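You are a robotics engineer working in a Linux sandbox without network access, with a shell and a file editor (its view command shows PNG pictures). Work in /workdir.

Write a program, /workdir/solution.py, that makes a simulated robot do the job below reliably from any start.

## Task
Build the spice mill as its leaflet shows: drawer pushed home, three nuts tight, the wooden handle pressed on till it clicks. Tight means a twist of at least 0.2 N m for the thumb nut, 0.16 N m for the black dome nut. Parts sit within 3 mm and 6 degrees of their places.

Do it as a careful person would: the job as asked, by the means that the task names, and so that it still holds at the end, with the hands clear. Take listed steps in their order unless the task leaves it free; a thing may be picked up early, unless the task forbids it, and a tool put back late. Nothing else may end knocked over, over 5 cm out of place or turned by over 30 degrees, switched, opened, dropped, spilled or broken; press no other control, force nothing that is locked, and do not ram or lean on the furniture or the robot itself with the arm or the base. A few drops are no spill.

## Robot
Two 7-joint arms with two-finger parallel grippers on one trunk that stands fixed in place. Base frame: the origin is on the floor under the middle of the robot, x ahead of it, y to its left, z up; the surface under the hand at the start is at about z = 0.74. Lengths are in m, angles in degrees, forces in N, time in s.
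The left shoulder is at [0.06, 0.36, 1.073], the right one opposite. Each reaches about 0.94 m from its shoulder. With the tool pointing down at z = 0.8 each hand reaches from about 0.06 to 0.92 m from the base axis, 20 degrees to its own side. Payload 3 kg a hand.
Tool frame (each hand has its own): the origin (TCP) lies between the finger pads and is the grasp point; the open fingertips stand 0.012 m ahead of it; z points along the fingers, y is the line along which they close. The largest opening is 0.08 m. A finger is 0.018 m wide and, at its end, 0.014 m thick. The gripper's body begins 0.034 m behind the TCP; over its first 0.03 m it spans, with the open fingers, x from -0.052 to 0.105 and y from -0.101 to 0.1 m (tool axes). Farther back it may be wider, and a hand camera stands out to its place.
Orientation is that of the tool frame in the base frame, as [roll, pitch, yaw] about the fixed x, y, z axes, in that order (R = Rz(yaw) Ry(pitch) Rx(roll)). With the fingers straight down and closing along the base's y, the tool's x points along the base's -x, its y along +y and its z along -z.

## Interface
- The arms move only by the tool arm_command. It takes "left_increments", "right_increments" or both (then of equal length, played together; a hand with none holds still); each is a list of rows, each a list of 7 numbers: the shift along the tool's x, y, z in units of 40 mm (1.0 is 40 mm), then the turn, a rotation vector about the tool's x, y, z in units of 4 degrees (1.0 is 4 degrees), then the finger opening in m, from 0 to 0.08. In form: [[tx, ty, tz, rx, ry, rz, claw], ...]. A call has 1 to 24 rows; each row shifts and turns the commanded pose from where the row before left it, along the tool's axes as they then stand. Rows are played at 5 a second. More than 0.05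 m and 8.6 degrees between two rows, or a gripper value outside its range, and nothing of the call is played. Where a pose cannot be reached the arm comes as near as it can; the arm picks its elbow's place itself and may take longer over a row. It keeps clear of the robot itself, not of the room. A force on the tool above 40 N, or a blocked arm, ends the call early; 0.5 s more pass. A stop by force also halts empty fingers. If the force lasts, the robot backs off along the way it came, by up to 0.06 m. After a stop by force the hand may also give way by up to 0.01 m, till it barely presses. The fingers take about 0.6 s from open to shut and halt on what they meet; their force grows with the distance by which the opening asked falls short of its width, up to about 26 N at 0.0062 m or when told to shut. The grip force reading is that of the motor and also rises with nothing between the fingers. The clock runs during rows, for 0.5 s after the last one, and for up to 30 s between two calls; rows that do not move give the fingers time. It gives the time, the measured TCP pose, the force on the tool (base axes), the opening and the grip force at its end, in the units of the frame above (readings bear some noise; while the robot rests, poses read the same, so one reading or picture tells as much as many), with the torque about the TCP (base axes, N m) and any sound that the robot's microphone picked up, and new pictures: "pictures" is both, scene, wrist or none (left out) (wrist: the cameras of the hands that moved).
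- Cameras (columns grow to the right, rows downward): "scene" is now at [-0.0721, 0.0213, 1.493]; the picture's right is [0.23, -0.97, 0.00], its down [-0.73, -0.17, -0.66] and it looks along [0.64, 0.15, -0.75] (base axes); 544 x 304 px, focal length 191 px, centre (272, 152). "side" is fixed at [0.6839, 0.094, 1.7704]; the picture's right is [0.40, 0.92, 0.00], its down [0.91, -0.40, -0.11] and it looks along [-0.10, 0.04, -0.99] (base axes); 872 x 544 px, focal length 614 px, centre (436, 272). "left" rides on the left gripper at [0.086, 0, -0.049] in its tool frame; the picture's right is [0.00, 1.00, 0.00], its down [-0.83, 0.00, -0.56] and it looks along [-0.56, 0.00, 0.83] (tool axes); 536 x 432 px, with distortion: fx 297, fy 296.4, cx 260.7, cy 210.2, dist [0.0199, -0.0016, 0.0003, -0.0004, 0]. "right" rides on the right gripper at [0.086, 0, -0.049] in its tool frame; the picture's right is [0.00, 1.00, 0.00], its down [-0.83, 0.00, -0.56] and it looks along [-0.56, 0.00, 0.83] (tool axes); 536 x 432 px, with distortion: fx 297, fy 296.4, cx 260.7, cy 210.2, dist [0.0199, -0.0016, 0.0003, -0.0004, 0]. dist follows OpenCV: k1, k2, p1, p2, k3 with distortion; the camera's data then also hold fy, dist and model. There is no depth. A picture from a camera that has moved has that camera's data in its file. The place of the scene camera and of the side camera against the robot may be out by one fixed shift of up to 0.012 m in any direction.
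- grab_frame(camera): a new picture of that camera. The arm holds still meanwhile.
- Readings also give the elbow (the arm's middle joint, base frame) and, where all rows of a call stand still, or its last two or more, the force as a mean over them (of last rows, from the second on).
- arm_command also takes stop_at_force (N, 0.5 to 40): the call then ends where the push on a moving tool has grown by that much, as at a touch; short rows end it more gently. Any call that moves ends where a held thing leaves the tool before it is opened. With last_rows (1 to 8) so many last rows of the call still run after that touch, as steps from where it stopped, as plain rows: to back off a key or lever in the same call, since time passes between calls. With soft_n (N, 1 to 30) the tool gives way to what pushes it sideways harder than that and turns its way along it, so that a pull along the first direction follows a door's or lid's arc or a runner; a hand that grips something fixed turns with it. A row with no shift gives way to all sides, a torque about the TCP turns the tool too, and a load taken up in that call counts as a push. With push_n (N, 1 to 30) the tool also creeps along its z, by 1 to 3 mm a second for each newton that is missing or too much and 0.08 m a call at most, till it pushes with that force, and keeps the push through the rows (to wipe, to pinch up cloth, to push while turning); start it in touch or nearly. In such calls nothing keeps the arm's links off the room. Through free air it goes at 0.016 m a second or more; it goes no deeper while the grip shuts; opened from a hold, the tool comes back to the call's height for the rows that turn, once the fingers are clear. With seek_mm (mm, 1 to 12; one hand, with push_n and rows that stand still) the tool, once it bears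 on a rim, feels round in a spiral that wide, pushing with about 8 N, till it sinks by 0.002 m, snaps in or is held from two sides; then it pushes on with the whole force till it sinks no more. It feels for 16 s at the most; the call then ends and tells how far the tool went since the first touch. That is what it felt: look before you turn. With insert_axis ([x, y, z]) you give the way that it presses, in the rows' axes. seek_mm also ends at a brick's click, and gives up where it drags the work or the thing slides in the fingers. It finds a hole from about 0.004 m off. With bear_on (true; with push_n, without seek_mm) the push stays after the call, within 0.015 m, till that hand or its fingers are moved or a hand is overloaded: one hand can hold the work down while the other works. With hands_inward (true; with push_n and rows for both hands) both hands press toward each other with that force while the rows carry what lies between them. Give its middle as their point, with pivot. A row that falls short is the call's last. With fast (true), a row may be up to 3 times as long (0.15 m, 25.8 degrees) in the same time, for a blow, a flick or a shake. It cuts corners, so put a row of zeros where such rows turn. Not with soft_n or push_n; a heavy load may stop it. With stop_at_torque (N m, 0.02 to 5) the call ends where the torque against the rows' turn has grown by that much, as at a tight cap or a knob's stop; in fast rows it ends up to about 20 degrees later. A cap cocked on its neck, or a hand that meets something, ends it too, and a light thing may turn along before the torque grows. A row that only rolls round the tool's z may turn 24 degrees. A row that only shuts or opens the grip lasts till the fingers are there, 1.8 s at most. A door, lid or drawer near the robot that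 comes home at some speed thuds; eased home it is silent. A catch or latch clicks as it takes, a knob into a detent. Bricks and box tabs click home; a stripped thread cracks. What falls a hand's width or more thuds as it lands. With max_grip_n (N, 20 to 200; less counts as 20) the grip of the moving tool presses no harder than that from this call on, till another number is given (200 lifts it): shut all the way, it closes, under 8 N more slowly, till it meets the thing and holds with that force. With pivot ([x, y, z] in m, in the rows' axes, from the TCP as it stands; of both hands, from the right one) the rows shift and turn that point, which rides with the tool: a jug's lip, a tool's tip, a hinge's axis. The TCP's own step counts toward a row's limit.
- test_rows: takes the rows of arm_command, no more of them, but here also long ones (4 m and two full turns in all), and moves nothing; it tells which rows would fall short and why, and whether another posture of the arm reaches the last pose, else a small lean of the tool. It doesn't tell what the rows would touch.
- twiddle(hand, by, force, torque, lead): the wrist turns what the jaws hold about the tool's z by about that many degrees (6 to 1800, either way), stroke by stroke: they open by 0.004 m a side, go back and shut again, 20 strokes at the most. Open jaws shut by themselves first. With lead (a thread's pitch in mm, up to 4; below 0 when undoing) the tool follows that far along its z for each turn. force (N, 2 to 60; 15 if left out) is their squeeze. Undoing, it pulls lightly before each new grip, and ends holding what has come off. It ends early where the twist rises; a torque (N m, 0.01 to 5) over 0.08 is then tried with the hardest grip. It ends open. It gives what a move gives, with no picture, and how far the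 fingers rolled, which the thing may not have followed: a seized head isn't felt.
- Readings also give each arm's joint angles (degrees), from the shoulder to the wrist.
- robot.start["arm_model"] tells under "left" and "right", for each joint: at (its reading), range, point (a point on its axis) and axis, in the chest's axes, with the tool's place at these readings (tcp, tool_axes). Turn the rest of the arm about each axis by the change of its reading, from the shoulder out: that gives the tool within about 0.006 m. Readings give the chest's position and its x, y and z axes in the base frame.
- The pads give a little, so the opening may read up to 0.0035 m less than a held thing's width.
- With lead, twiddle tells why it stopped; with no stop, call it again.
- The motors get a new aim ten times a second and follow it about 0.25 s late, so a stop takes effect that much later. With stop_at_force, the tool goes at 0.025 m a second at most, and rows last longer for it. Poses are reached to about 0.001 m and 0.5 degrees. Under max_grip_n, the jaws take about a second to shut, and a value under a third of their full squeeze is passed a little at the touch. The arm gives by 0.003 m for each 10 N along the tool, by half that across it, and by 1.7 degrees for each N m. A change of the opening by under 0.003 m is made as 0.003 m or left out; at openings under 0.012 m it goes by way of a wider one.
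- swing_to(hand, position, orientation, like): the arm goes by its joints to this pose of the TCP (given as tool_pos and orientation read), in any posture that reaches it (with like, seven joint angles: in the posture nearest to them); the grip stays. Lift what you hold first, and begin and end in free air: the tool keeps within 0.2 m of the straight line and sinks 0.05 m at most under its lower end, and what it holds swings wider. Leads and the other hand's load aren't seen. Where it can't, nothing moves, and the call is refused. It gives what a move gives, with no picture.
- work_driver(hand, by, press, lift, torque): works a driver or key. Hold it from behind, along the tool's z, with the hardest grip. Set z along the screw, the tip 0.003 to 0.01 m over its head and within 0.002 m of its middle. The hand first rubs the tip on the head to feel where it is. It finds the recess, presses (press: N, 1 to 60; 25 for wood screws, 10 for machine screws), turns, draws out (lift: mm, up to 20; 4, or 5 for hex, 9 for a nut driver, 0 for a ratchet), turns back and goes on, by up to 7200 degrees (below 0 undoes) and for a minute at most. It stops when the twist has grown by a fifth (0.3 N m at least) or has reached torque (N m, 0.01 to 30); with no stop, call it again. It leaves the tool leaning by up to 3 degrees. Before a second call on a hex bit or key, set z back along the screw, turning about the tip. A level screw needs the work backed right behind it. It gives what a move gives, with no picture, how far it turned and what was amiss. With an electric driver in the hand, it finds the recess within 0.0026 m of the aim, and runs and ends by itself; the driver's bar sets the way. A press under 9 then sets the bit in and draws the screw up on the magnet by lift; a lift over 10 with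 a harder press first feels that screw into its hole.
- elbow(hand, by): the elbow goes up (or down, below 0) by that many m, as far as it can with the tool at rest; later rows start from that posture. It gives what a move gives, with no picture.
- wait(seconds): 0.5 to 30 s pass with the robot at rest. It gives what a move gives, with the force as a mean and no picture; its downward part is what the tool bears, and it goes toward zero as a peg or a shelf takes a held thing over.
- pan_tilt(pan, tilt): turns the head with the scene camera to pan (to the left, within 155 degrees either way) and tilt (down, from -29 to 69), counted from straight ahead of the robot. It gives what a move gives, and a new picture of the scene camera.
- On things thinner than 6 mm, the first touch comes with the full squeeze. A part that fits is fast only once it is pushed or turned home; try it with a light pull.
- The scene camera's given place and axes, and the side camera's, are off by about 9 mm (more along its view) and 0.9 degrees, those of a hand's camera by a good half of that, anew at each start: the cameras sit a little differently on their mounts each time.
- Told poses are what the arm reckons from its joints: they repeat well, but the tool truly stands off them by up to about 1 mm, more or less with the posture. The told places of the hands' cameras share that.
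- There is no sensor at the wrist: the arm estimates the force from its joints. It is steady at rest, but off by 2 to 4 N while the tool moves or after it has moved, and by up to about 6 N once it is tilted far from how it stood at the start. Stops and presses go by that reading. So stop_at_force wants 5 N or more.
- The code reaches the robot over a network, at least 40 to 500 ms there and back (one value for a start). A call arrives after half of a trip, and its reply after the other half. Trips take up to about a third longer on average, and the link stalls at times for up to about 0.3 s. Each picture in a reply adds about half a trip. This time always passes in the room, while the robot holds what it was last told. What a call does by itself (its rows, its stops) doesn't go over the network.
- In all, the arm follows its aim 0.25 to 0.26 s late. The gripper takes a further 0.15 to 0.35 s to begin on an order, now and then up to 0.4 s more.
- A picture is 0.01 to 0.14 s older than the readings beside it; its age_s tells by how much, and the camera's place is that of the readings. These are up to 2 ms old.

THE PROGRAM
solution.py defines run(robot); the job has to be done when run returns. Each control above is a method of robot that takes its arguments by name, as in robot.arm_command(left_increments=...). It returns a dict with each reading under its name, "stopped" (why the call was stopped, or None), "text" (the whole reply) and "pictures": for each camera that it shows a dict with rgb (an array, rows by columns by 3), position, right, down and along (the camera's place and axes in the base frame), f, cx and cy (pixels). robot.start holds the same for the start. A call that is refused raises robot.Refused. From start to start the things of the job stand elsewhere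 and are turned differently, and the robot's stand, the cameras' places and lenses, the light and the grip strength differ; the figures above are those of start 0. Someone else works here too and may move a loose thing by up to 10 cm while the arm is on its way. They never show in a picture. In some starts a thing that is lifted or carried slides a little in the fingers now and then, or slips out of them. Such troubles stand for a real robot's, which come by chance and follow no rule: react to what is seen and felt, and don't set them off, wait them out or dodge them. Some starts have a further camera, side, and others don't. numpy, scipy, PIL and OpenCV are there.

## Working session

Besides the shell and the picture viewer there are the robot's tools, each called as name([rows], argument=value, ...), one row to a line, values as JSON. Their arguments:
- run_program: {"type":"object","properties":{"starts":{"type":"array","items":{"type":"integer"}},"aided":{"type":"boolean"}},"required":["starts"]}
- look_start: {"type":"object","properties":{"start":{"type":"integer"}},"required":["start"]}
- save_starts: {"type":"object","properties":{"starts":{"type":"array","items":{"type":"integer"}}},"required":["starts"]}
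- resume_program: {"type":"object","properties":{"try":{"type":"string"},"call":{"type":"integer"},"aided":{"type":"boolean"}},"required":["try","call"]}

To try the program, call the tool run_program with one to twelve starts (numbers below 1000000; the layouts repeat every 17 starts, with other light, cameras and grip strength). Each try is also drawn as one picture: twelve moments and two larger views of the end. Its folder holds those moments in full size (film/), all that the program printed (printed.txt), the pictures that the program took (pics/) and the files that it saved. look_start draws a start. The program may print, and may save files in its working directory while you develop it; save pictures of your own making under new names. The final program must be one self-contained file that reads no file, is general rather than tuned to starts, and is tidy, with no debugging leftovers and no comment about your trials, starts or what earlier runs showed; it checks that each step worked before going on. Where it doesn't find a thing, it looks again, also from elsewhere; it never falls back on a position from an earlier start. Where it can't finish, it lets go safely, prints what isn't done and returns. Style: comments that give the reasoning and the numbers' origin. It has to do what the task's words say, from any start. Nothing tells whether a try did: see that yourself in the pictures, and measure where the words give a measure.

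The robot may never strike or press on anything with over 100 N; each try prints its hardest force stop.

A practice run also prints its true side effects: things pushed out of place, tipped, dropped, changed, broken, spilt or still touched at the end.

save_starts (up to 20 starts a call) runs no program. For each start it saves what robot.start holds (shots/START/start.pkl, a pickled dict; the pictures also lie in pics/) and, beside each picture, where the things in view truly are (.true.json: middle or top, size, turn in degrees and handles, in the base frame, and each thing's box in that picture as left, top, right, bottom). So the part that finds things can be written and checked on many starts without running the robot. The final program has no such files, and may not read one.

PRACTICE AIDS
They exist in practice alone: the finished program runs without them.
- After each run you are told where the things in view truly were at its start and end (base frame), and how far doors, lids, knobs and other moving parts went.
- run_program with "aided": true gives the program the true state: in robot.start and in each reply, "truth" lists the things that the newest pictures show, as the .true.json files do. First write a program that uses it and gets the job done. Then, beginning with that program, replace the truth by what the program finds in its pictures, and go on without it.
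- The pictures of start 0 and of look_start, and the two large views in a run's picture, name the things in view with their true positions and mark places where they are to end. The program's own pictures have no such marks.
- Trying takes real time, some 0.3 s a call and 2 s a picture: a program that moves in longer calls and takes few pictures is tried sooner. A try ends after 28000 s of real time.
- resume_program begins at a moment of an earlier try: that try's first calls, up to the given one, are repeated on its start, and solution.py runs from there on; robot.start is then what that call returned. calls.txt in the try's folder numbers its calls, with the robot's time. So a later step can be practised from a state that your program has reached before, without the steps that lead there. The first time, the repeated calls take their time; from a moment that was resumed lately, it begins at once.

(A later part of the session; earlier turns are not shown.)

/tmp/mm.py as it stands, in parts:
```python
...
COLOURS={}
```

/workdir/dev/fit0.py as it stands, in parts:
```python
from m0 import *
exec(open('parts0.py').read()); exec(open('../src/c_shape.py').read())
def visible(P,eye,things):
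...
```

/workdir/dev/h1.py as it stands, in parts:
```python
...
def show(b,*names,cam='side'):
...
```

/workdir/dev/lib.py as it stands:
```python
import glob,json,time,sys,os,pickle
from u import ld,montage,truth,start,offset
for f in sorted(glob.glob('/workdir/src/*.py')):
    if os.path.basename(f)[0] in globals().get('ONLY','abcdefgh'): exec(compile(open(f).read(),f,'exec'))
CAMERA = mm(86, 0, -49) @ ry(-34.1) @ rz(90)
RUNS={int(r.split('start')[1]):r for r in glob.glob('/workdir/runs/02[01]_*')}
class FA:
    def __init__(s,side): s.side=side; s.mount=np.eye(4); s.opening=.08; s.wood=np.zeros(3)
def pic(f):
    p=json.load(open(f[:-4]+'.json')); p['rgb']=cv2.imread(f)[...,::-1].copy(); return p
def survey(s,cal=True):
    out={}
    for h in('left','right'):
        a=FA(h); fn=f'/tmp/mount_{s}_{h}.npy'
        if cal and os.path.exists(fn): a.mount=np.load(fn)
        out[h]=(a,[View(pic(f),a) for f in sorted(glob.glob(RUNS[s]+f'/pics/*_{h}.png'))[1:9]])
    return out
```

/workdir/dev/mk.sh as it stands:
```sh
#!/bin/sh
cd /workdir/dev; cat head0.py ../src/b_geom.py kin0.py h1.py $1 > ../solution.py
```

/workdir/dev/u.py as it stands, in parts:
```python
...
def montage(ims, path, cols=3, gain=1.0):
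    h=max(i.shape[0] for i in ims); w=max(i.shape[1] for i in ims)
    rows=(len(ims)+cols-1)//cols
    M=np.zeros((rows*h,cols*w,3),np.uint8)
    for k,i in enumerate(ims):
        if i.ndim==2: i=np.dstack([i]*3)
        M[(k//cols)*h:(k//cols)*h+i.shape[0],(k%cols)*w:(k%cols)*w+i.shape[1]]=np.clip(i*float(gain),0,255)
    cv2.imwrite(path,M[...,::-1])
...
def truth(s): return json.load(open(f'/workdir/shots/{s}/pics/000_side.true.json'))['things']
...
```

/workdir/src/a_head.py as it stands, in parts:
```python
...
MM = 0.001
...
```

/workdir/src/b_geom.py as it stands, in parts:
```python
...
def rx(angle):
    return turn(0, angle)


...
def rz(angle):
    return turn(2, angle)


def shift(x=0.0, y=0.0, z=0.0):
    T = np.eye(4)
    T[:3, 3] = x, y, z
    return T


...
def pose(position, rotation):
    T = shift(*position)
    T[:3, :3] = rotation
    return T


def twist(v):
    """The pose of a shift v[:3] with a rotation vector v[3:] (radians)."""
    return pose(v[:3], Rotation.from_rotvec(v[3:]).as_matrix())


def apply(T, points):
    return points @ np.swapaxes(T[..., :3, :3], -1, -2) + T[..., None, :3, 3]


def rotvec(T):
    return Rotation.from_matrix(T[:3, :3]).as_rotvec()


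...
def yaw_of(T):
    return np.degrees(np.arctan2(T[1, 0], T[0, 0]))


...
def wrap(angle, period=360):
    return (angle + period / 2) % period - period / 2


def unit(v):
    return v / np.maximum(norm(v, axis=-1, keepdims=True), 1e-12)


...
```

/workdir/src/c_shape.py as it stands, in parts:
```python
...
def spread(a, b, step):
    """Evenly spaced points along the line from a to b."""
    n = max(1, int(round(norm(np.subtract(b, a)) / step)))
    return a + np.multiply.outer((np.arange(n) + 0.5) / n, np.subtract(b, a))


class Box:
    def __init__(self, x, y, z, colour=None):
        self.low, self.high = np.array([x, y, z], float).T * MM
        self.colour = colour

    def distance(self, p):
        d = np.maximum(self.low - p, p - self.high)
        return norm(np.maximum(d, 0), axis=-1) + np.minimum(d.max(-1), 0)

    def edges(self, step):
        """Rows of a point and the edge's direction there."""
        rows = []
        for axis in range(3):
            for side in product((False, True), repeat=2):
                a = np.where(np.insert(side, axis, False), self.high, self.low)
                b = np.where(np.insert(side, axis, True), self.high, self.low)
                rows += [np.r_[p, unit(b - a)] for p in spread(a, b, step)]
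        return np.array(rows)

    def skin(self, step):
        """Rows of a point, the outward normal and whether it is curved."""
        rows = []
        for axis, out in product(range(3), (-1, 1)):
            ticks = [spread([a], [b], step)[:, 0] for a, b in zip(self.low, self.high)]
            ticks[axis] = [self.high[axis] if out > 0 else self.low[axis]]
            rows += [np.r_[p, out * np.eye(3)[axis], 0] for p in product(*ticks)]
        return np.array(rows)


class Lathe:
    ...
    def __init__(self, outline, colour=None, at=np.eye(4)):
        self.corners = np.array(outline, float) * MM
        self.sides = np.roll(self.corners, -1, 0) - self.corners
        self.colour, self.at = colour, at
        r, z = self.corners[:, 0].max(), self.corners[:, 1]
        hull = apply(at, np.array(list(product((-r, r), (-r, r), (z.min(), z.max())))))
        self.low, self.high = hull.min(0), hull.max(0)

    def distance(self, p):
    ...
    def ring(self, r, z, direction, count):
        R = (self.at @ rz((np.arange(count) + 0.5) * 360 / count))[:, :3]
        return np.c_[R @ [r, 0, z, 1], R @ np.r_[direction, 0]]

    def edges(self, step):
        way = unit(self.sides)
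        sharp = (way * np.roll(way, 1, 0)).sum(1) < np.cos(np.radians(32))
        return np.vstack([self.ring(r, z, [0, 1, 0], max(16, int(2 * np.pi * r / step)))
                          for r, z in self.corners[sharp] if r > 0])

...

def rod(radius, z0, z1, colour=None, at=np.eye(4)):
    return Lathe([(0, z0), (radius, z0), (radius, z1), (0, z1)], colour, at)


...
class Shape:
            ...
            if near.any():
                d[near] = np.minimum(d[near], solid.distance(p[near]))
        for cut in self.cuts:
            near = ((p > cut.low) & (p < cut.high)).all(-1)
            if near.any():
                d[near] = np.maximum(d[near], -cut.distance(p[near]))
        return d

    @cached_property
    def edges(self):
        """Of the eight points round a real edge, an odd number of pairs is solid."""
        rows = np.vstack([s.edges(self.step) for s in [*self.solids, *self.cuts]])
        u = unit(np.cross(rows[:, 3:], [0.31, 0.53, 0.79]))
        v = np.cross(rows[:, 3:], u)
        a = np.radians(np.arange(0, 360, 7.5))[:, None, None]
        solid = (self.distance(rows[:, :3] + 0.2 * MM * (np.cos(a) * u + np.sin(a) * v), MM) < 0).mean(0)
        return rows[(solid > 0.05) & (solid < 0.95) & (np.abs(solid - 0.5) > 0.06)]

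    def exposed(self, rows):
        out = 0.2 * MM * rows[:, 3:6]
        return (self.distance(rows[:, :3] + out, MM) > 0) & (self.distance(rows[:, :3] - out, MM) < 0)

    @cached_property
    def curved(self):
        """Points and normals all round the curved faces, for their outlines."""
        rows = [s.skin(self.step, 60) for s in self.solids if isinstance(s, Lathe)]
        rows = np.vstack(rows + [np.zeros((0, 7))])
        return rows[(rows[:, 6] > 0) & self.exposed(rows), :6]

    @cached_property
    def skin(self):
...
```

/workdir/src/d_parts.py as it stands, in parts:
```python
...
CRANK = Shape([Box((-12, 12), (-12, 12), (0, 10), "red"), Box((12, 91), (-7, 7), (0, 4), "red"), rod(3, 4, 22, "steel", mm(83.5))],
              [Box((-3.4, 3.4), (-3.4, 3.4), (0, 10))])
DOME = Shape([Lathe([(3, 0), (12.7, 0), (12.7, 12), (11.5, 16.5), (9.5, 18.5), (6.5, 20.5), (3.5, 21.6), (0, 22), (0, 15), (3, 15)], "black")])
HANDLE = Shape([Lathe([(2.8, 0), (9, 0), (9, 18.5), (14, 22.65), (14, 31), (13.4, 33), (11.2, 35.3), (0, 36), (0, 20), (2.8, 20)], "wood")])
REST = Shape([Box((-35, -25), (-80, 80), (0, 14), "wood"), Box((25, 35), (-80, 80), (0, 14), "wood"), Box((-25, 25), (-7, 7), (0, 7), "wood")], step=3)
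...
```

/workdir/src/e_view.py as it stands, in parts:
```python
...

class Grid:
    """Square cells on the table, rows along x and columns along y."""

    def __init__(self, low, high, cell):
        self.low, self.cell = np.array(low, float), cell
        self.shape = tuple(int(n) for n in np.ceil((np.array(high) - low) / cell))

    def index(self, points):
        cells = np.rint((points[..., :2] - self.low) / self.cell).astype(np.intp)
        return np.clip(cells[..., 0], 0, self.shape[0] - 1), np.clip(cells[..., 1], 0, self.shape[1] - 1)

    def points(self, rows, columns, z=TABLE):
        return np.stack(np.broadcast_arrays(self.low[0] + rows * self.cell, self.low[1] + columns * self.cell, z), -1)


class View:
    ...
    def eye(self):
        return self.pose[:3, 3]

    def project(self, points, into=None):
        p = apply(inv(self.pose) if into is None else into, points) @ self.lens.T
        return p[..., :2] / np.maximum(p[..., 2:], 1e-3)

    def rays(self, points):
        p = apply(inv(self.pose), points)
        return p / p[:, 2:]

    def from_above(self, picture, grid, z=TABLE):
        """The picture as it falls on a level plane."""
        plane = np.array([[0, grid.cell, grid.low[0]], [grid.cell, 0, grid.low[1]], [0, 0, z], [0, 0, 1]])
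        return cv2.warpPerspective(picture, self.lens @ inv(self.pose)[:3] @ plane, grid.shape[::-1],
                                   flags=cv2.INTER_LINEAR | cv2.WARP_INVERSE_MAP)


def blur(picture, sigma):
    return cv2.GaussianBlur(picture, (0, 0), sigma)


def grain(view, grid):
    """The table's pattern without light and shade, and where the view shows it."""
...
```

View /workdir/pics/a.png

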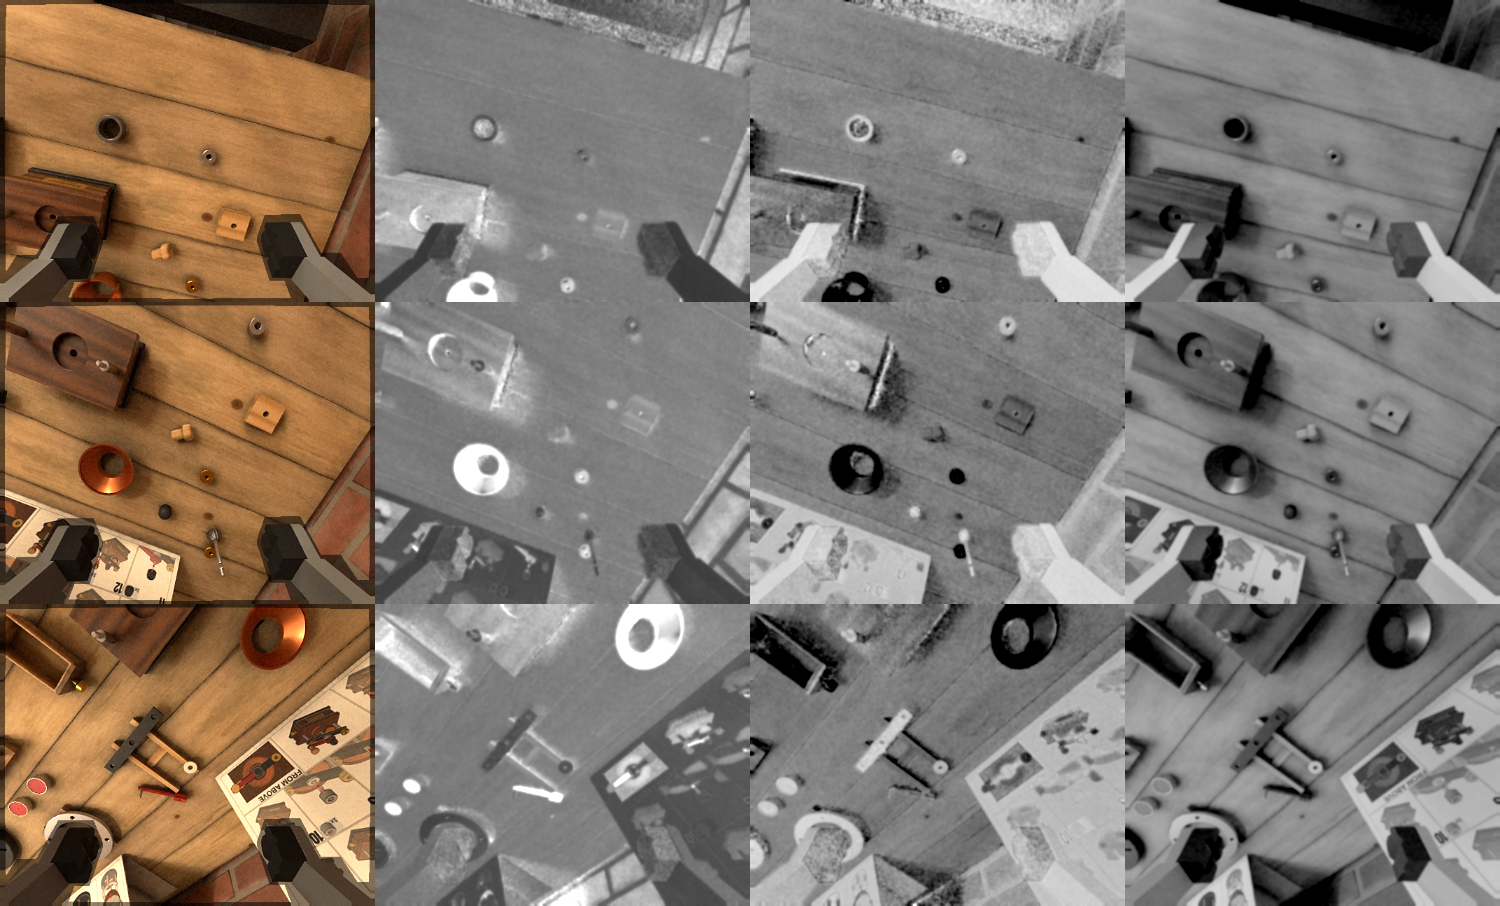

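```bash
cd /workdir; python - <<'E'
s=open('src/e_view.py').read()
s=s[:s.index('def blur(')]
s=s.replace('''    def project(self, points, into=None):''','''    @cached_property
    def log(self):
        """Logarithms of the brightness, of red to green and of blue to green."""
        r, g, b = np.log(cv2.split(blur(self.rgb, 0.7) + 4))
        return np.dstack([(r + g + b) / 3, r - g, b - g])

    @cached_property
    def colour(self):
        """The same against the table's, which takes out exposure and colour cast."""
        colour = self.log - np.float32([0, *self.arm.cast])
        wood = norm(colour[..., 1:], axis=2) < 0.07
        colour[..., 0] -= np.median(colour[..., 0][wood] if wood.mean() > 0.02 else colour[..., 0])
        return colour

    def project(self, points, into=None):''')
s=s.replace('class Grid:','''def blur(picture, sigma):
    return cv2.GaussianBlur(picture, (0, 0), sigma)


class Grid:''')
s+='''def wooden(view):
    """Pixels that have about the table's colour, in light or shade."""
    light, red, blue = cv2.split(blur(view.colour, 2))
    shade = np.clip(-light, 0, 1)   # shadows are lit by the table, so they are redder
    return view.clear & (light > -1.2) & (np.hypot(red - 0.1 * shade, blue + 0.05 * shade) < 0.07 + 0.08 * shade)


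def calibrate(arm, views):
    """Finds how the camera sits on the hand: only then does the table's grain coincide in all views."""
    arm.cast = np.median([view.log[..., 1:] for view in views], (0, 1, 2))
    wood = [wooden(view) for view in views]
    for cell, sigma in (6, 5), (4, 2.5), (2, 1), (2, 0.7):
        grid = Grid(*SURVEYED, cell * MM)
        light = [view.colour[..., 0] for view in views]
        grain = [np.tanh((blur(each, sigma) - blur(each, 3 * sigma)) / 0.15) for each in light]
        seen = np.array([view.from_above(cv2.erode(mask, np.ones((9, 9))), grid) for view, mask in zip(views, wood)], "f")
        seen *= seen.sum(0) > 1

        def misfit(mount):
            arm.mount = mount
            maps = np.array([view.from_above(each, grid) for view, each in zip(views, grain)])
            return seen * (maps - (seen * maps).sum(0) / np.maximum(seen.sum(0), 1))

        for _ in range(4):
            mount, steps = arm.mount, np.diag([0.5, 0.5, 0.5, 1.5, 1.5, 1.5]) * sigma * MM
            error = misfit(mount)
            # Patches that disagree are things of the table's colour standing on it.
            unrest = blur((error ** 2).sum(0), 3) / (blur(seen.sum(0), 3) + 1e-6)
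            weight = (seen / (1 + (unrest / np.median(unrest[seen.any(0)])) ** 2))[seen > 0]
            slopes = np.array([(misfit(mount @ twist(d)) - misfit(mount @ twist(-d)))[seen > 0] / 2 for d in steps])
            change = np.linalg.solve(slopes * weight @ slopes.T + 1e-6 * np.eye(6), -slopes * weight @ error[seen > 0])
            arm.mount = mount @ twist(change @ steps)
        if VERB: print('  ',np.round(arm.mount[:3,3]*1e3,2),np.round(np.degrees(rotvec(arm.mount)),2),np.sqrt(np.median(unrest[seen.any(0)])).round(4))
'''
s=s.replace('class Grid:','SURVEYED = (0.15, -0.6), (1.05, 0.75)   # corners of what the arms can reach and see\n\n\nclass Grid:')
open('src/e_view.py','w').write(s)
E
cd dev; python - <<'E'
s=open('lib.py').read()
s=s.replace("        out[h]=(a,[","        out[h]=(a,[").replace("    return out","        a.cast=np.median([v.log[::4,::4,1:] for v in out[h][1]],(0,1,2))\n    return out")
open('lib.py','w').write(s+'VERB=False\n')
E
cat > v1.py <<'E'
exec(open('lib.py').read())
for s in sorted(RUNS):
    S=survey(s,False)
    for h,(a,V) in S.items():
        VERB=s in(3,10)
        t=time.time(); calibrate(a,V); np.save(f'/tmp/mount_{s}_{h}.npy',a.mount)
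        print(s,h,np.round(a.mount[:3,3]*1e3,2),np.round(np.degrees(rotvec(a.mount)),2),round(time.time()-t,1))
E
python v1.py
```

```text
0 left [-2.01 -4.14  0.26] [ 0.05  0.12 -0.48] 2.4
0 right [-0.55  2.45  3.2 ] [0.25 0.03 0.28] 2.4
2 left [-1.01  5.47 -5.73] [0.36 0.13 0.56] 2.4
2 right [ 2.39 -2.84  5.24] [0.52 0.32 0.05] 2.3
   [ 2.13 -3.39 -1.22] [-0.33 -0.19  0.48] 0.0677
   [ 2.36 -3.23 -0.89] [-0.31 -0.2   0.47] 0.052
   [ 2.33 -3.12 -0.98] [-0.29 -0.2   0.48] 0.0565
   [ 2.3  -3.08 -0.98] [-0.29 -0.2   0.49] 0.0561
3 left [ 2.3  -3.08 -0.98] [-0.29 -0.2   0.49] 2.3
   [-1.46  0.98  1.02] [ 0.67 -0.05  0.64] 0.0725
   [-1.02  0.31  1.09] [ 0.65 -0.15  0.8 ] 0.0371
   [-0.89  0.14  1.01] [ 0.63 -0.14  0.77] 0.0217
   [-0.88  0.11  1.01] [ 0.62 -0.14  0.76] 0.0194
3 right [-0.88  0.11  1.01] [ 0.62 -0.14  0.76] 2.3
7 left [ 0.38 -0.77 -9.82] [0.29 0.26 0.46] 2.4
7 right [-0.65  3.1  -1.91] [0.23 0.24 0.29] 2.3
9 left [3.19 0.32 1.98] [0.1  0.31 0.13] 2.3
9 right [-2.69 -3.84 -3.78] [ 0.36 -0.13 -0.22] 2.3
   [-1.8   3.63  9.32] [ 0.01  0.22 -0.03] 0.0707
   [-2.03  3.01  9.68] [-0.08  0.19  0.08] 0.0447
   [-2.09  2.97  9.65] [-0.09  0.19  0.11] 0.0506
   [-2.12  2.98  9.66] [-0.09  0.18  0.12] 0.0503
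10 left [-2.12  2.98  9.66] [-0.09  0.18  0.12] 2.2
   [-7.95  1.09  1.21] [0.11 0.06 0.12] 0.0681
   [-7.92  0.41  1.31] [ 0.06 -0.03  0.3 ] 0.0374
   [-7.78  0.27  1.31] [ 0.04 -0.03  0.26] 0.0202
   [-7.75  0.28  1.33] [ 0.04 -0.02  0.25] 0.0176
10 right [-7.75  0.28  1.33] [ 0.04 -0.02  0.25] 2.3
11 left [-0.49  2.36 -1.51] [-0.31 -0.13 -0.05] 2.3
11 right [ 0.06 -1.19 -3.01] [ 0.21 -0.28 -0.06] 2.3
14 left [ 1.74 -1.73 -2.66] [ 0.68  0.87 -0.47] 2.3
14 right [ 2.3  -4.14 -3.27] [-0.14 -0.14  0.28] 2.4
15 left [  4.12   1.12 -13.15] [ 0.08  0.   -0.25] 2.3
15 right [ 0.89 -2.1  -6.91] [ 0.36 -0.12 -0.64] 2.3
16 left [ 0.23 -3.67 -2.95] [-0.33  0.09 -0.12] 2.2
16 right [-3.87 -2.68 -5.49] [ 0.35  0.23 -0.34] 2.3
```

```bash
cd /workdir; python - <<'E'
s=open('src/b_geom.py').read()
s=s.replace('''    return pose(v[:3], Rotation.from_rotvec(v[3:]).as_matrix())''','''    T = np.tile(np.eye(4), v.shape[:-1] + (1, 1))
    T[..., :3, :3], T[..., :3, 3] = Rotation.from_rotvec(v[..., 3:]).as_matrix(), v[..., :3]
    return T''')
open('src/b_geom.py','w').write(s)
s=open('src/e_view.py').read()
s=s.replace('''    def project(self, points, into=None):''','''    @cached_property
    def ridges(self):
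        return ridges(self.rgb / np.exp(self.log[..., 0] - self.colour[..., 0]).mean()
                      / np.exp(np.float32([self.arm.cast[0], 0, self.arm.cast[1]]) - self.arm.cast.sum() / 3).astype("f"))

    def shows(self, points):
        return sample(self.clear, self.project(points)[None], cv2.INTER_NEAREST)[0] > 0

    def project(self, points, into=None):''')
s=s.replace('''    def rays(self, points):
        p = apply(inv(self.pose), points)
        return p / p[:, 2:]

''','')
s=s.replace('''SURVEYED =''','''def sample(picture, pixels, method=cv2.INTER_LINEAR):
    if not pixels.size:
        return np.zeros(pixels.shape[:-1] + picture.shape[2:])
    return cv2.remap(picture, pixels.astype(np.float32), None, method)


def ridges(picture):
    """Edges as vectors of twice their normal's angle, about 1 long for faint and strong ones alike."""
    smooth = blur(picture, 0.8)
    dx, dy = (cv2.Sobel(smooth, -1, a, 1 - a, scale=1 / 8) for a in (1, 0))
    xx, yy, xy = (dx * dx).mean(2), (dy * dy).mean(2), (dx * dy).mean(2)
    faint = 2 * np.median(xx + yy) + (0.02 * smooth.mean(2)) ** 2
    return np.dstack([xx - yy, 2 * xy]) / (1.5 * blur(xx + yy, 2) + faint)[..., None]


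def doubled(normals):
    x, y = np.moveaxis(normals, -1, 0)
    return np.stack([x * x - y * y, 2 * x * y], -1)


SURVEYED =''')
s=s.replace("""        if VERB: print('  ',np.round(arm.mount[:3,3]*1e3,2),np.round(np.degrees(rotvec(arm.mount)),2),np.sqrt(np.median(unrest[seen.any(0)])).round(4))
""","")
open('src/e_view.py','w').write(s)
E
cat > src/e_wfit.py <<'E'
# ---------------------------------------------------------------------------
# Measuring: a thing's pose is changed until its edges lie on the pictures'.
# ---------------------------------------------------------------------------

def hidden(points, eye, things):
    """Which of the points the things hide from the eye."""
    covered = np.zeros(len(points), bool)
    for thing in things:
        p, e = np.split(apply(inv(thing.pose), np.vstack([points, eye])), [-1])
        way = unit(e - p) + 1e-9
        a, b = (thing.shape.low - p) / way, (thing.shape.high - p) / way
        enter, leave = np.maximum(np.minimum(a, b).max(1), 0.8 * MM), np.maximum(a, b).min(1)
        k = (enter < leave) & ~covered
        if k.any():
            depth = enter[k, None] + (leave - enter)[k, None] * np.linspace(0, 1, 32) ** 1.5
            covered[k] = (thing.shape.distance(p[k, None] + depth[..., None] * way[k, None], 0.1 * MM) < -0.03 * MM).any(1)
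    return covered


class Outline:
    """The edges of some things that a view should show."""

    def __init__(self, things, view, others):
        rows = []
        for thing in things:
            curved = thing.shape.curved
            sight = unit(apply(inv(thing.pose), view.eye[None]) - curved[:, :3])
            along = np.cross(sight, curved[:, 3:])
            rim = np.abs((sight * curved[:, 3:]).sum(1)) < np.radians(3) * norm(along, axis=1)
            own = np.vstack([thing.shape.edges, np.c_[curved[rim, :3], unit(along[rim])]])
            rows.append(np.c_[apply(thing.pose, own[:, :3]), own[:, 3:] @ thing.pose[:3, :3].T * thing.shape.step])
        rows = np.vstack(rows)
        rows = rows[view.shows(rows[:, :3])]
        rows = rows[~hidden(rows[:, :3], view.eye, [*things, *others])]
        along = view.project(rows[:, :3] + rows[:, 3:]) - view.project(rows[:, :3])
        self.view, self.points, self.normals = view, rows[:, :3], unit(along[:, ::-1] * [1, -1])
        self.weights = np.minimum(norm(along, axis=1), 4)   # the pixels that each point stands for

    def strength(self, pixels, k=slice(None)):
        return (sample(self.view.ridges, pixels, cv2.INTER_CUBIC) * doubled(self.normals[k])).sum(-1)

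    def support(self, changes):
        """The length of edge in the picture that each change of pose would explain."""
        every = 1 + len(self.points) // 150
        k = slice(None, None, every)
        return every * np.clip(self.strength(self.view.project(apply(changes, self.points[k])), k), 0, 1) @ self.weights[k]

    def offsets(self, pixels, reach):
        """How far along each normal the picture's edge lies, and how clear it is."""
        steps = np.arange(-reach, reach + 0.1, 0.25)[:, None]
        strength = self.strength(pixels + steps[..., None] * self.normals)
        best = np.argmax(strength * np.exp(-0.5 * (steps / reach) ** 2), 0)
        peak = np.take_along_axis(strength, best[None], 0)[0]
        return steps[best, 0], np.clip(peak - 0.15, 0, 0.7) * (np.abs(steps[best, 0]) < reach)


SCATTER = np.vstack([np.zeros(6), np.random.default_rng(0).normal(size=(299, 6))])


def fit(things, views, doubt, others=(), axes=np.eye(3)):
    """Moves the things as one onto their edges.  `doubt` is how far off they
    may be along and about the axes, in mm and degrees."""
    frame = pose(apply(things[0].pose, things[0].shape.middle[None])[0], axes)
    scale = np.r_[np.multiply(doubt[:3], MM), np.radians(doubt[3:])]
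    poses, x = [thing.pose for thing in things], np.zeros(6)

    def change(x):
        return frame @ twist(x * scale) @ inv(frame)

    def outlines():
        for thing, T in zip(things, poses):
            thing.pose = change(x) @ T
        return [each for each in (Outline(things, view, others) for view in views) if len(each.points)], inv(change(x))

    seen, undo = outlines()
    if not seen:
        return
    length = sum(each.weights.sum() for each in seen)
    for breadth in 1, 0.4, 0.15:
        trials = x + breadth * SCATTER
        merit = sum(each.support(change(trials) @ undo) for each in seen) / length - 0.004 * (trials ** 2).sum(1)
        x = trials[np.argmax(merit)]
    seen, undo = outlines()
    for reach in 3, 2.5, 2, 1.5, 1.5:
        normal, pull = np.eye(6), -x
        nudged = change(x + np.vstack([np.zeros(6), 0.01 * np.eye(6)])) @ undo
        for each in seen:
            pixels = each.view.project(apply(nudged, each.points))
            slopes = ((pixels[1:] - pixels[0]) * each.normals).sum(-1) / 0.01
            offset, clarity = each.offsets(pixels[0], reach)
            # About ten pixels of an edge make one measurement that is good to a pixel.
            weight = each.weights * clarity / 5 / (1 + (2 * offset / reach) ** 2)
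            normal, pull = normal + slopes * weight @ slopes.T, pull + slopes * weight @ offset
        x = x + np.linalg.solve(normal, pull)
    for thing, T in zip(things, poses):
        thing.pose = change(x) @ T
E
cd dev; cat >> lib.py <<'E'
class Th:
    def __init__(s,name,shape,pose): s.name,s.shape,s.pose=name,shape,pose
SH={'mill case':CASE,'mill drawer':DRAWER,'grinding ring':RING,'mill spindle':SPINDLE,'copper hopper':HOPPER,'bridge bar':BAR,'nylon washer':WASHER,'steel collar':COLLAR,'red crank':CRANK,'thumb nut':NUT,'black dome nut':DOME,'wooden crank handle':HANDLE,'mill parts rest':REST,'spindle holder':HOLDER}
def truths(s):
    out=[]
    for t in truth(s):
        if t['name'] in SH:
            sh=SH[t['name']]; out.append(Th(t['name'],sh,shift(*t['centre'])@rz(t['yaw'])@shift(*-sh.middle))); out[-1].t=t
    return out
def overlay(v,things,others=(),size=300,gain=1.5):
    o=Outline(things,v,others)
    if len(o.points)<3: return np.zeros((size,size,3),np.uint8)
    uv=v.project(o.points); c=(uv.min(0)+uv.max(0))/2; S=size/(np.ptp(uv,axis=0).max()*1.1+14)
    M=np.array([[S,0,size/2-S*c[0]],[0,S,size/2-S*c[1]]]); im=np.clip(cv2.warpAffine(v.rgb,M,(size,size),flags=cv2.INTER_CUBIC)*gain,0,255).astype(np.uint8)
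    for p in uv@M[:,:2].T+M[:,2]: cv2.circle(im,tuple(np.round(p*16).astype(int)),12,(0,255,255),-1,shift=4)
    return im
def nearest(V,t,n=4):
    c=apply(t.pose,t.shape.middle[None]); return sorted([v for v in V if v.shows(c)[0]],key=lambda v:norm(v.eye-c[0]))[:n]
E
cat > v5.py <<'E'
exec(open('lib.py').read())
ims=[]; col={}; err={}
for s in sorted(RUNS):
    V=[v for a,vs in survey(s).values() for v in vs]; T=truths(s); t0=time.time()
    for t in T:
        if t.t.get('tilt',0)>3: continue
        vs=nearest(V,t,5); P=t.pose; oth=[o for o in T if o is not t]
        fit([t],vs,(2,2,.5,0,0,2),oth); err.setdefault(t.name,[]).append(np.r_[(t.pose-P)[:3,3]*1e3,wrap(yaw_of(t.pose)-yaw_of(P)),len(vs)])
        if s in(14,): ims.append(overlay(vs[0],[t],oth))
        for v in vs:
            k=t.shape.skin; p=apply(t.pose,k[:,:3]); ok=v.shows(p)&((unit(v.eye-p)*(k[:,3:6]@t.pose[:3,:3].T)).sum(1)>.3); ok[ok]=~hidden(p[ok],v.eye,T)
            c=sample(v.colour,v.project(p[ok])[None])[0]
            for m in set(k[ok,6]): col.setdefault((t.name,list(COLOURS)[int(m)]),[]).append(c[k[ok,6]==m])
    if s==14:
        v=V[2]; r=v.ridges; ims.append(norm(r,axis=2)[:300,:300]*220); ims.append(v.rgb[:300,:300]*1.5)
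print(time.time()-t0)
np.set_printoptions(precision=2,suppress=True,linewidth=150)
for k,e in err.items(): e=np.array(e); print(f'{k:20}',e.mean(0),e.std(0),e[:,4].min())
for k,c in col.items(): c=np.vstack(c); print(f'{str(k):34}',*[np.percentile(c[:,i],[10,50,90]) for i in range(3)])
montage(ims,'../pics/a.png',5)
E
python v5.py
```

```text
1.3124780654907227
mill case            [-0.07  0.12 -0.33  0.1   5.  ] [0.64 0.51 0.14 0.25 0.  ] 5.0
mill drawer          [ 0.16 -0.83 -0.55 -0.18  5.  ] [0.77 0.88 0.55 0.3  0.  ] 5.0
grinding ring        [-0.17 -0.44 -0.43  0.1   4.7 ] [0.63 0.5  0.37 0.15 0.64] 3.0
mill spindle         [0.06 0.38 0.44 0.02 3.6 ] [0.63 0.87 0.34 0.08 1.36] 1.0
copper hopper        [-0.18  0.19  0.25  0.15  4.5 ] [0.41 0.68 0.36 0.27 1.02] 2.0
bridge bar           [ 0.11 -0.18 -0.3  -0.    5.  ] [0.49 0.55 0.17 0.23 0.  ] 5.0
nylon washer         [-0.09 -0.3  -0.15 -0.    4.6 ] [0.62 0.65 0.25 0.01 0.49] 4.0
steel collar         [-0.75 -0.96 -0.13  0.02  4.  ] [0.52 0.65 0.07 0.04 0.89] 3.0
thumb nut            [-0.25 -0.1  -0.06  0.01  3.95] [0.64 0.61 0.09 0.04 0.86] 3.0
black dome nut       [ 0.08  0.12  0.09 -0.    4.2 ] [0.67 0.64 0.07 0.01 0.87] 3.0
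mill parts rest      [-0.05 -0.07 -0.43  0.1   5.  ] [0.58 0.52 0.7  0.28 0.  ] 5.0
spindle holder       [-0.34 -0.13 -0.15  0.11  4.  ] [0.51 0.41 0.12 0.15 0.82] 3.0
red crank            [ 0.09  0.03 -0.14  0.04  5.  ] [0.18 0.73 0.34 0.17 0.  ] 5.0
('mill case', 'walnut')            [-1.06 -0.74 -0.46] [0.1  0.21 0.28] [-0.24 -0.09  0.06]
('mill case', 'black')             [-2.17 -1.23 -0.78] [-0.13 -0.03  0.2 ] [-0.08  0.11  0.25]
('mill case', 'steel')             [-1.15 -0.54  0.21] [-0.15  0.02  0.23] [-0.17  0.11  0.27]
('mill drawer', 'wood')            [-0.86 -0.11  0.15] [0.02 0.06 0.22] [-0.33 -0.09 -0.04]
('mill drawer', 'walnut')          [-1.39 -0.73 -0.48] [0.11 0.2  0.28] [-0.33 -0.13  0.03]
('mill drawer', 'brass')           [-1.61 -0.9   0.11] [-0.02  0.23  0.4 ] [-1.12 -0.75 -0.31]
('grinding ring', 'iron')          [-1.76 -0.85 -0.34] [-0.12 -0.02  0.16] [-0.14  0.06  0.25]
('mill spindle', 'steel')          [-0.51 -0.27  0.09] [-0.13 -0.03  0.03] [-0.03  0.09  0.22]
('mill spindle', 'iron')           [-0.99 -0.69 -0.17] [-0.16 -0.02  0.05] [-0.09  0.06  0.27]
('copper hopper', 'copper')        [-1.59 -1.08 -0.33] [0.33 0.58 0.89] [-0.77 -0.52 -0.22]
('bridge bar', 'black')            [-1.09 -0.92 -0.65] [-0.16 -0.11 -0.04] [0.12 0.24 0.28]
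('nylon washer', 'white')          [0.12 0.47 0.55] [-0.17 -0.14 -0.1 ] [0.14 0.2  0.22]
('steel collar', 'steel')          [-0.72 -0.33  0.1 ] [-0.12 -0.02  0.06] [-0.03  0.14  0.25]
('thumb nut', 'brass')             [-1.08 -0.8  -0.39] [0.09 0.25 0.34] [-1.16 -0.81 -0.36]
('black dome nut', 'black')        [-1.55 -1.04 -0.6 ] [-0.17 -0.07  0.07] [-0.07  0.16  0.28]
('mill parts rest', 'wood')        [-1.02 -0.02  0.2 ] [0.01 0.06 0.22] [-0.42 -0.09 -0.02]
('spindle holder', 'wood')         [-0.22  0.02  0.2 ] [0.04 0.07 0.12] [-0.21 -0.13 -0.09]
('red crank', 'steel')             [-0.91 -0.26  0.26] [-0.11  0.02  0.64] [-0.01  0.15  0.29]
('red crank', 'red')               [-1.23 -0.84 -0.54] [0.54 0.96 1.22] [-0.13  0.02  0.16]
```

View /workdir/pics/a.png

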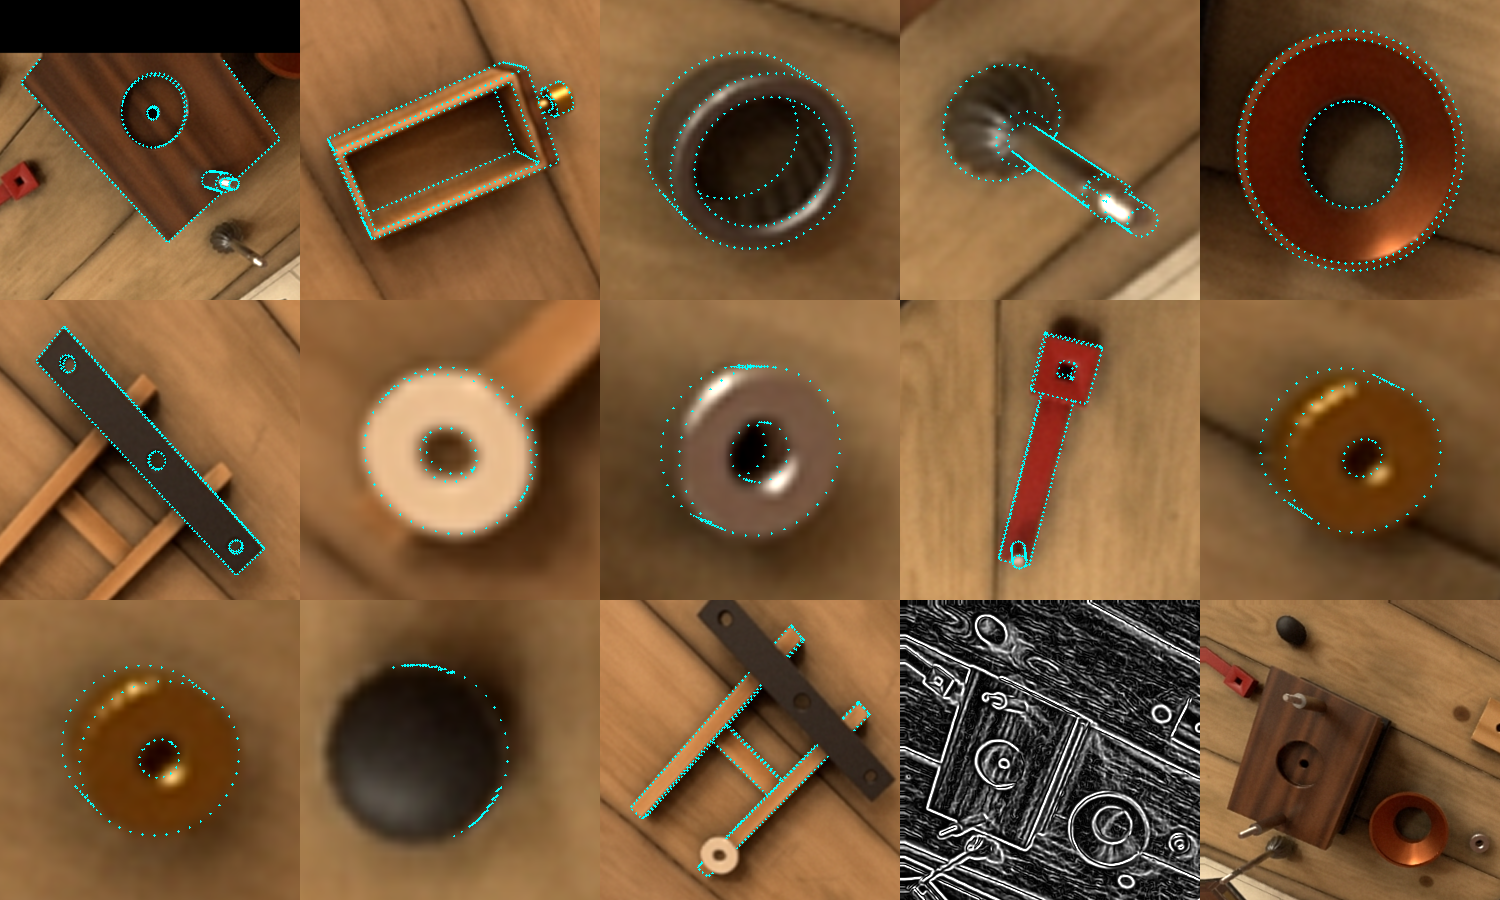

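```bash
cd /workdir; python - <<'E'
s=open('src/c_shape.py').read()
old=s[s.index('    def edges(self, step):\n        way = unit(self.sides)'):s.index('def rod(')]
new='''    def edges(self, step):
        return np.vstack([self.ring(r, z, [0, 1, 0], max(16, int(2 * np.pi * r / step)))
                          for r, z in self.corners[self.sharp] if r > 0])

    def bands(self, step):
        """Radius, height and outward normal along the outline."""
        return [(r, z, normal) for corner, side, normal in zip(self.corners, self.sides, self.normals)
                for r, z in spread(corner, corner + side, step) if r > 0]

    def skin(self, step):
        return np.vstack([self.ring(r, z, normal, max(4, int(2 * np.pi * r / step))) for r, z, normal in self.bands(step)])

    def curved(self, step):
        """The skin every 6 degrees, both round the axis and across the soft corners."""
        soft = [(*self.corners[k], unit(normal)) for k in np.flatnonzero(~self.sharp)
                for normal in spread(self.normals[k - 1], self.normals[k], np.radians(6))]
        return np.vstack([self.ring(r, z, normal, 60) for r, z, normal in self.bands(step) + soft if abs(normal[2]) < 0.99])


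'''
s=s.replace(old,new)
s=s.replace('''        self.colour, self.at = colour, at
''','''        self.normals = unit(np.c_[self.sides[:, 1], np.zeros(len(outline)), -self.sides[:, 0]])
        self.sharp = (self.normals * np.roll(self.normals, 1, 0)).sum(1) < np.cos(np.radians(34))
        self.colour, self.at = colour, at
''')
s=s.replace('''"""Rows of a point, the outward normal and whether it is curved."""''','''"""Rows of a point and the outward normal."""''').replace("out * np.eye(3)[axis], 0]","out * np.eye(3)[axis]]")
old=s[s.index('        rows = [s.skin(self.step, 60)'):]
new='''        rows = np.vstack([s.curved(self.step) for s in self.solids if isinstance(s, Lathe)] + [np.zeros((0, 6))])
        return rows[self.exposed(rows)]

    @cached_property
    def skin(self):
        """Rows of a point, its normal and the number of its colour."""
        rows = np.vstack([np.insert(s.skin(2 * self.step), 6, list(COLOURS).index(s.colour), 1) for s in self.solids])
        return rows[self.exposed(rows)]
'''
s=s.replace(old,new).replace("def __init__(self, x, y, z, colour=None)",'def __init__(self, x, y, z, colour="black")')
s=s.replace('''class Box:''','''# Mean and spread of each material's log brightness, log red to green and log
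# blue to green, all against the table's, as the hand cameras show them.
COLOURS = {
    "wood": ((0.0, 0.07, -0.11), (0.35, 0.05, 0.08)),
    "walnut": ((-0.75, 0.21, -0.09), (0.3, 0.08, 0.15)),
    "black": ((-1.1, -0.1, 0.2), (0.4, 0.09, 0.13)),
    "iron": ((-0.8, -0.05, 0.12), (0.45, 0.1, 0.14)),
    "steel": ((-0.3, -0.05, 0.17), (0.45, 0.09, 0.11)),
    "brass": ((-0.7, 0.25, -0.85), (0.5, 0.13, 0.35)),
    "copper": ((-1.0, 0.62, -0.52), (0.6, 0.22, 0.25)),
    "red": ((-0.8, 1.0, 0.02), (0.45, 0.3, 0.18)),
    "white": ((0.47, -0.14, 0.2), (0.2, 0.05, 0.07)),
}
BARE = (0, 0, 0), (0.3, 0.03, 0.05)   # the same for the table itself


class Box:''',1)
open('src/c_shape.py','w').write(s)
s=open('src/d_parts.py').read()
import re
s=re.sub(r'COLOURS = .*\n\n','',s)
s=s.replace('(14, 31), (13.4, 33), (11.2, 35.3), (0, 36)','(14, 31), (13.4, 33), (12.3, 34.5), (10.5, 35.5), (0, 36)')
open('src/d_parts.py','w').write(s)

s=open('src/e_view.py').read()
old=s[s.index('    @cached_property\n    def ridges(self):'):s.index('    def shows(')]
new='''    @cached_property
    def ridges(self):
        """Edges as vectors of twice their normal's angle, about 1 long for faint and strong ones alike."""
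        smooth = blur(self.rgb / np.exp(np.float32([self.arm.cast[0], 0, self.arm.cast[1]])), 0.8)
        dx, dy = (cv2.Sobel(smooth, -1, a, 1 - a, scale=1 / 8) for a in (1, 0))
        xx, yy, xy = (dx * dx).mean(2), (dy * dy).mean(2), (dx * dy).mean(2)
        faint = 2 * np.median(xx + yy) + (0.02 * smooth.mean(2)) ** 2
        return np.dstack([xx - yy, 2 * xy]) / (1.5 * blur(xx + yy, 2) + faint)[..., None]

'''
s=s.replace(old,new)
old=s[s.index('def ridges(picture)'):s.index('def doubled')]
s=s.replace(old,'''def likeness(colour, mean, spread):
    """From 0 to 1: how much a colour is that of a material rather than the table's."""
    own, table = (1 / (1 + (((colour - np.float32(m)) / np.float32(s)) ** 2).sum(-1) ** 2 / 25)
                  for m, s in ((mean, spread), BARE))
    return own * own / (own + table)


''')
open('src/e_view.py','w').write(s)

s=open('src/e_wfit.py').read()
old=s[s.index('class Outline:'):s.index('        rows = rows[view.shows(rows[:, :3])]')]
new='''def edges_toward(thing, eye):
    """The thing's sharp edges and the rims of its curved faces: points, and steps along them."""
    curved = thing.shape.curved
    sight = unit(apply(inv(thing.pose), eye[None]) - curved[:, :3])
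    along = np.cross(sight, curved[:, 3:])
    rim = np.abs((sight * curved[:, 3:]).sum(1)) < np.radians(3) * norm(along, axis=1)
    rows = np.vstack([thing.shape.edges, np.c_[curved[rim, :3], unit(along[rim])]])
    return np.c_[apply(thing.pose, rows[:, :3]), rows[:, 3:] @ thing.pose[:3, :3].T * thing.shape.step]


def skin_toward(thing, eye):
    """Points of the faces that are turned to the eye, and their colours' numbers."""
    skin = thing.shape.skin
    points = apply(thing.pose, skin[:, :3])
    facing = (unit(eye - points) * (skin[:, 3:6] @ thing.pose[:3, :3].T)).sum(1) > 0.4
    return points[facing], skin[facing, 6].astype(int)


class Outline:
    """The edges of some things that a view should show."""

    def __init__(self, things, view, others):
        rows = np.vstack([edges_toward(thing, view.eye) for thing in things])
'''
s=s.replace(old,new)
s+='''

def evidence(thing, views, others=()):
    """The shares of the thing's edges and of its colours that the views bear out, and how much of it they show."""
    edge, length, colours = 0, 0, []
    for view in views:
        outline = Outline([thing], view, others)
        edge, length = edge + outline.support(np.eye(4)[None])[0], length + outline.weights.sum()
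        points, numbers = skin_toward(thing, view.eye)
        seen = view.shows(points) & ~hidden(points, view.eye, [thing, *others])
        means, spreads = np.array(list(COLOURS.values()))[numbers[seen]].swapaxes(0, 1)
        colours.append(likeness(sample(view.colour, view.project(points[seen])[None])[0], means, spreads))
    colours = np.concatenate(colours + [[0]])
    return edge / (length + 30), colours.mean(), length
'''
open('src/e_wfit.py','w').write(s)
E
cd dev; cat > v6.py <<'E'
exec(open('lib.py').read())
ims=[]; np.set_printoptions(precision=2,suppress=True,linewidth=150)
for s in (0,2,3,9,10,15,16):
    V=[v for a,vs in survey(s).values() for v in vs]; T=truths(s)
    t=[t for t in T if t.name=='red crank'][0]; oth=[o for o in T if o is not t]; vs=nearest(V,t,6); best=[]; t0=time.time()
    for a in range(0,360,45):
        ax=rz(a); t.pose=shift(*t.t['centre'])@rz(t.t['yaw'])@ax@rx(t.t['tilt'])@inv(ax)@shift(*-CRANK.middle)
        fit([t],vs,(2,2,2,8,8,5),oth); e=evidence(t,vs,oth); best.append((e[0]*e[1],e,t.pose))
    sc,e,t.pose=max(best,key=lambda b:b[0]); m=apply(t.pose,CRANK.middle[None])[0]
    print(s,t.t['tilt'],np.round([b[0] for b in best],2),np.array(e),'rpy',Rotation.from_matrix(t.pose[:3,:3]).as_euler('xyz',True),'mid z',round(m[2]*1e3-740,1),(m-t.t['centre'])*1e3,round(time.time()-t0,1))
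    ims+=[overlay(vs[0],[t],oth),overlay(vs[-1],[t],oth)]
d=[t for t in T if t.name=='black dome nut'][0]; ims.append(overlay(nearest(V,d)[1],[d]))
montage(ims,'../pics/a.png',5)
E
python v6.py
```

```text
0 37 [0.05 0.05 0.09 0.1  0.42 0.41 0.17 0.05] [   0.49    0.85 2231.12] rpy [ -36.33   -8.44 -121.74] mid z 22.3 [-0.87  0.64  0.32] 1.1
2 11 [0.54 0.54 0.54 0.53 0.54 0.53 0.53 0.43] [   0.59    0.91 2731.97] rpy [   2.36   11.6  -104.19] mid z 21.1 [-0.74 -0.94  0.1 ] 1.1
3 39 [0.07 0.2  0.13 0.21 0.48 0.36 0.05 0.15] [   0.56    0.87 2362.88] rpy [ -36.55    1.96 -148.12] mid z 14.6 [ 0.04 -1.47 -0.43] 1.1
9 42 [0.05 0.12 0.21 0.26 0.39 0.29 0.08 0.08] [   0.49    0.8  2107.14] rpy [ -41.02    0.96 -152.88] mid z 15.5 [-0.66 -0.02  0.51] 1.0
10 39 [0.06 0.06 0.16 0.35 0.45 0.45 0.21 0.05] [   0.52    0.87 1527.33] rpy [ -37.68   -8.04 -117.37] mid z 22.6 [ 0.56 -0.08  0.61] 0.6
15 13 [0.54 0.54 0.54 0.53 0.53 0.44 0.53 0.52] [   0.6     0.91 1618.18] rpy [ -1.74  10.87 -93.07] mid z 20.6 [-0.5   0.85 -0.45] 0.6
16 0 [0.5 0.5 0.5 0.5 0.5 0.5 0.5 0.5] [   0.57    0.89 2435.45] rpy [-1.73 -0.85 76.72] mid z 26.0 [-0.35  1.    0.03] 0.9
```

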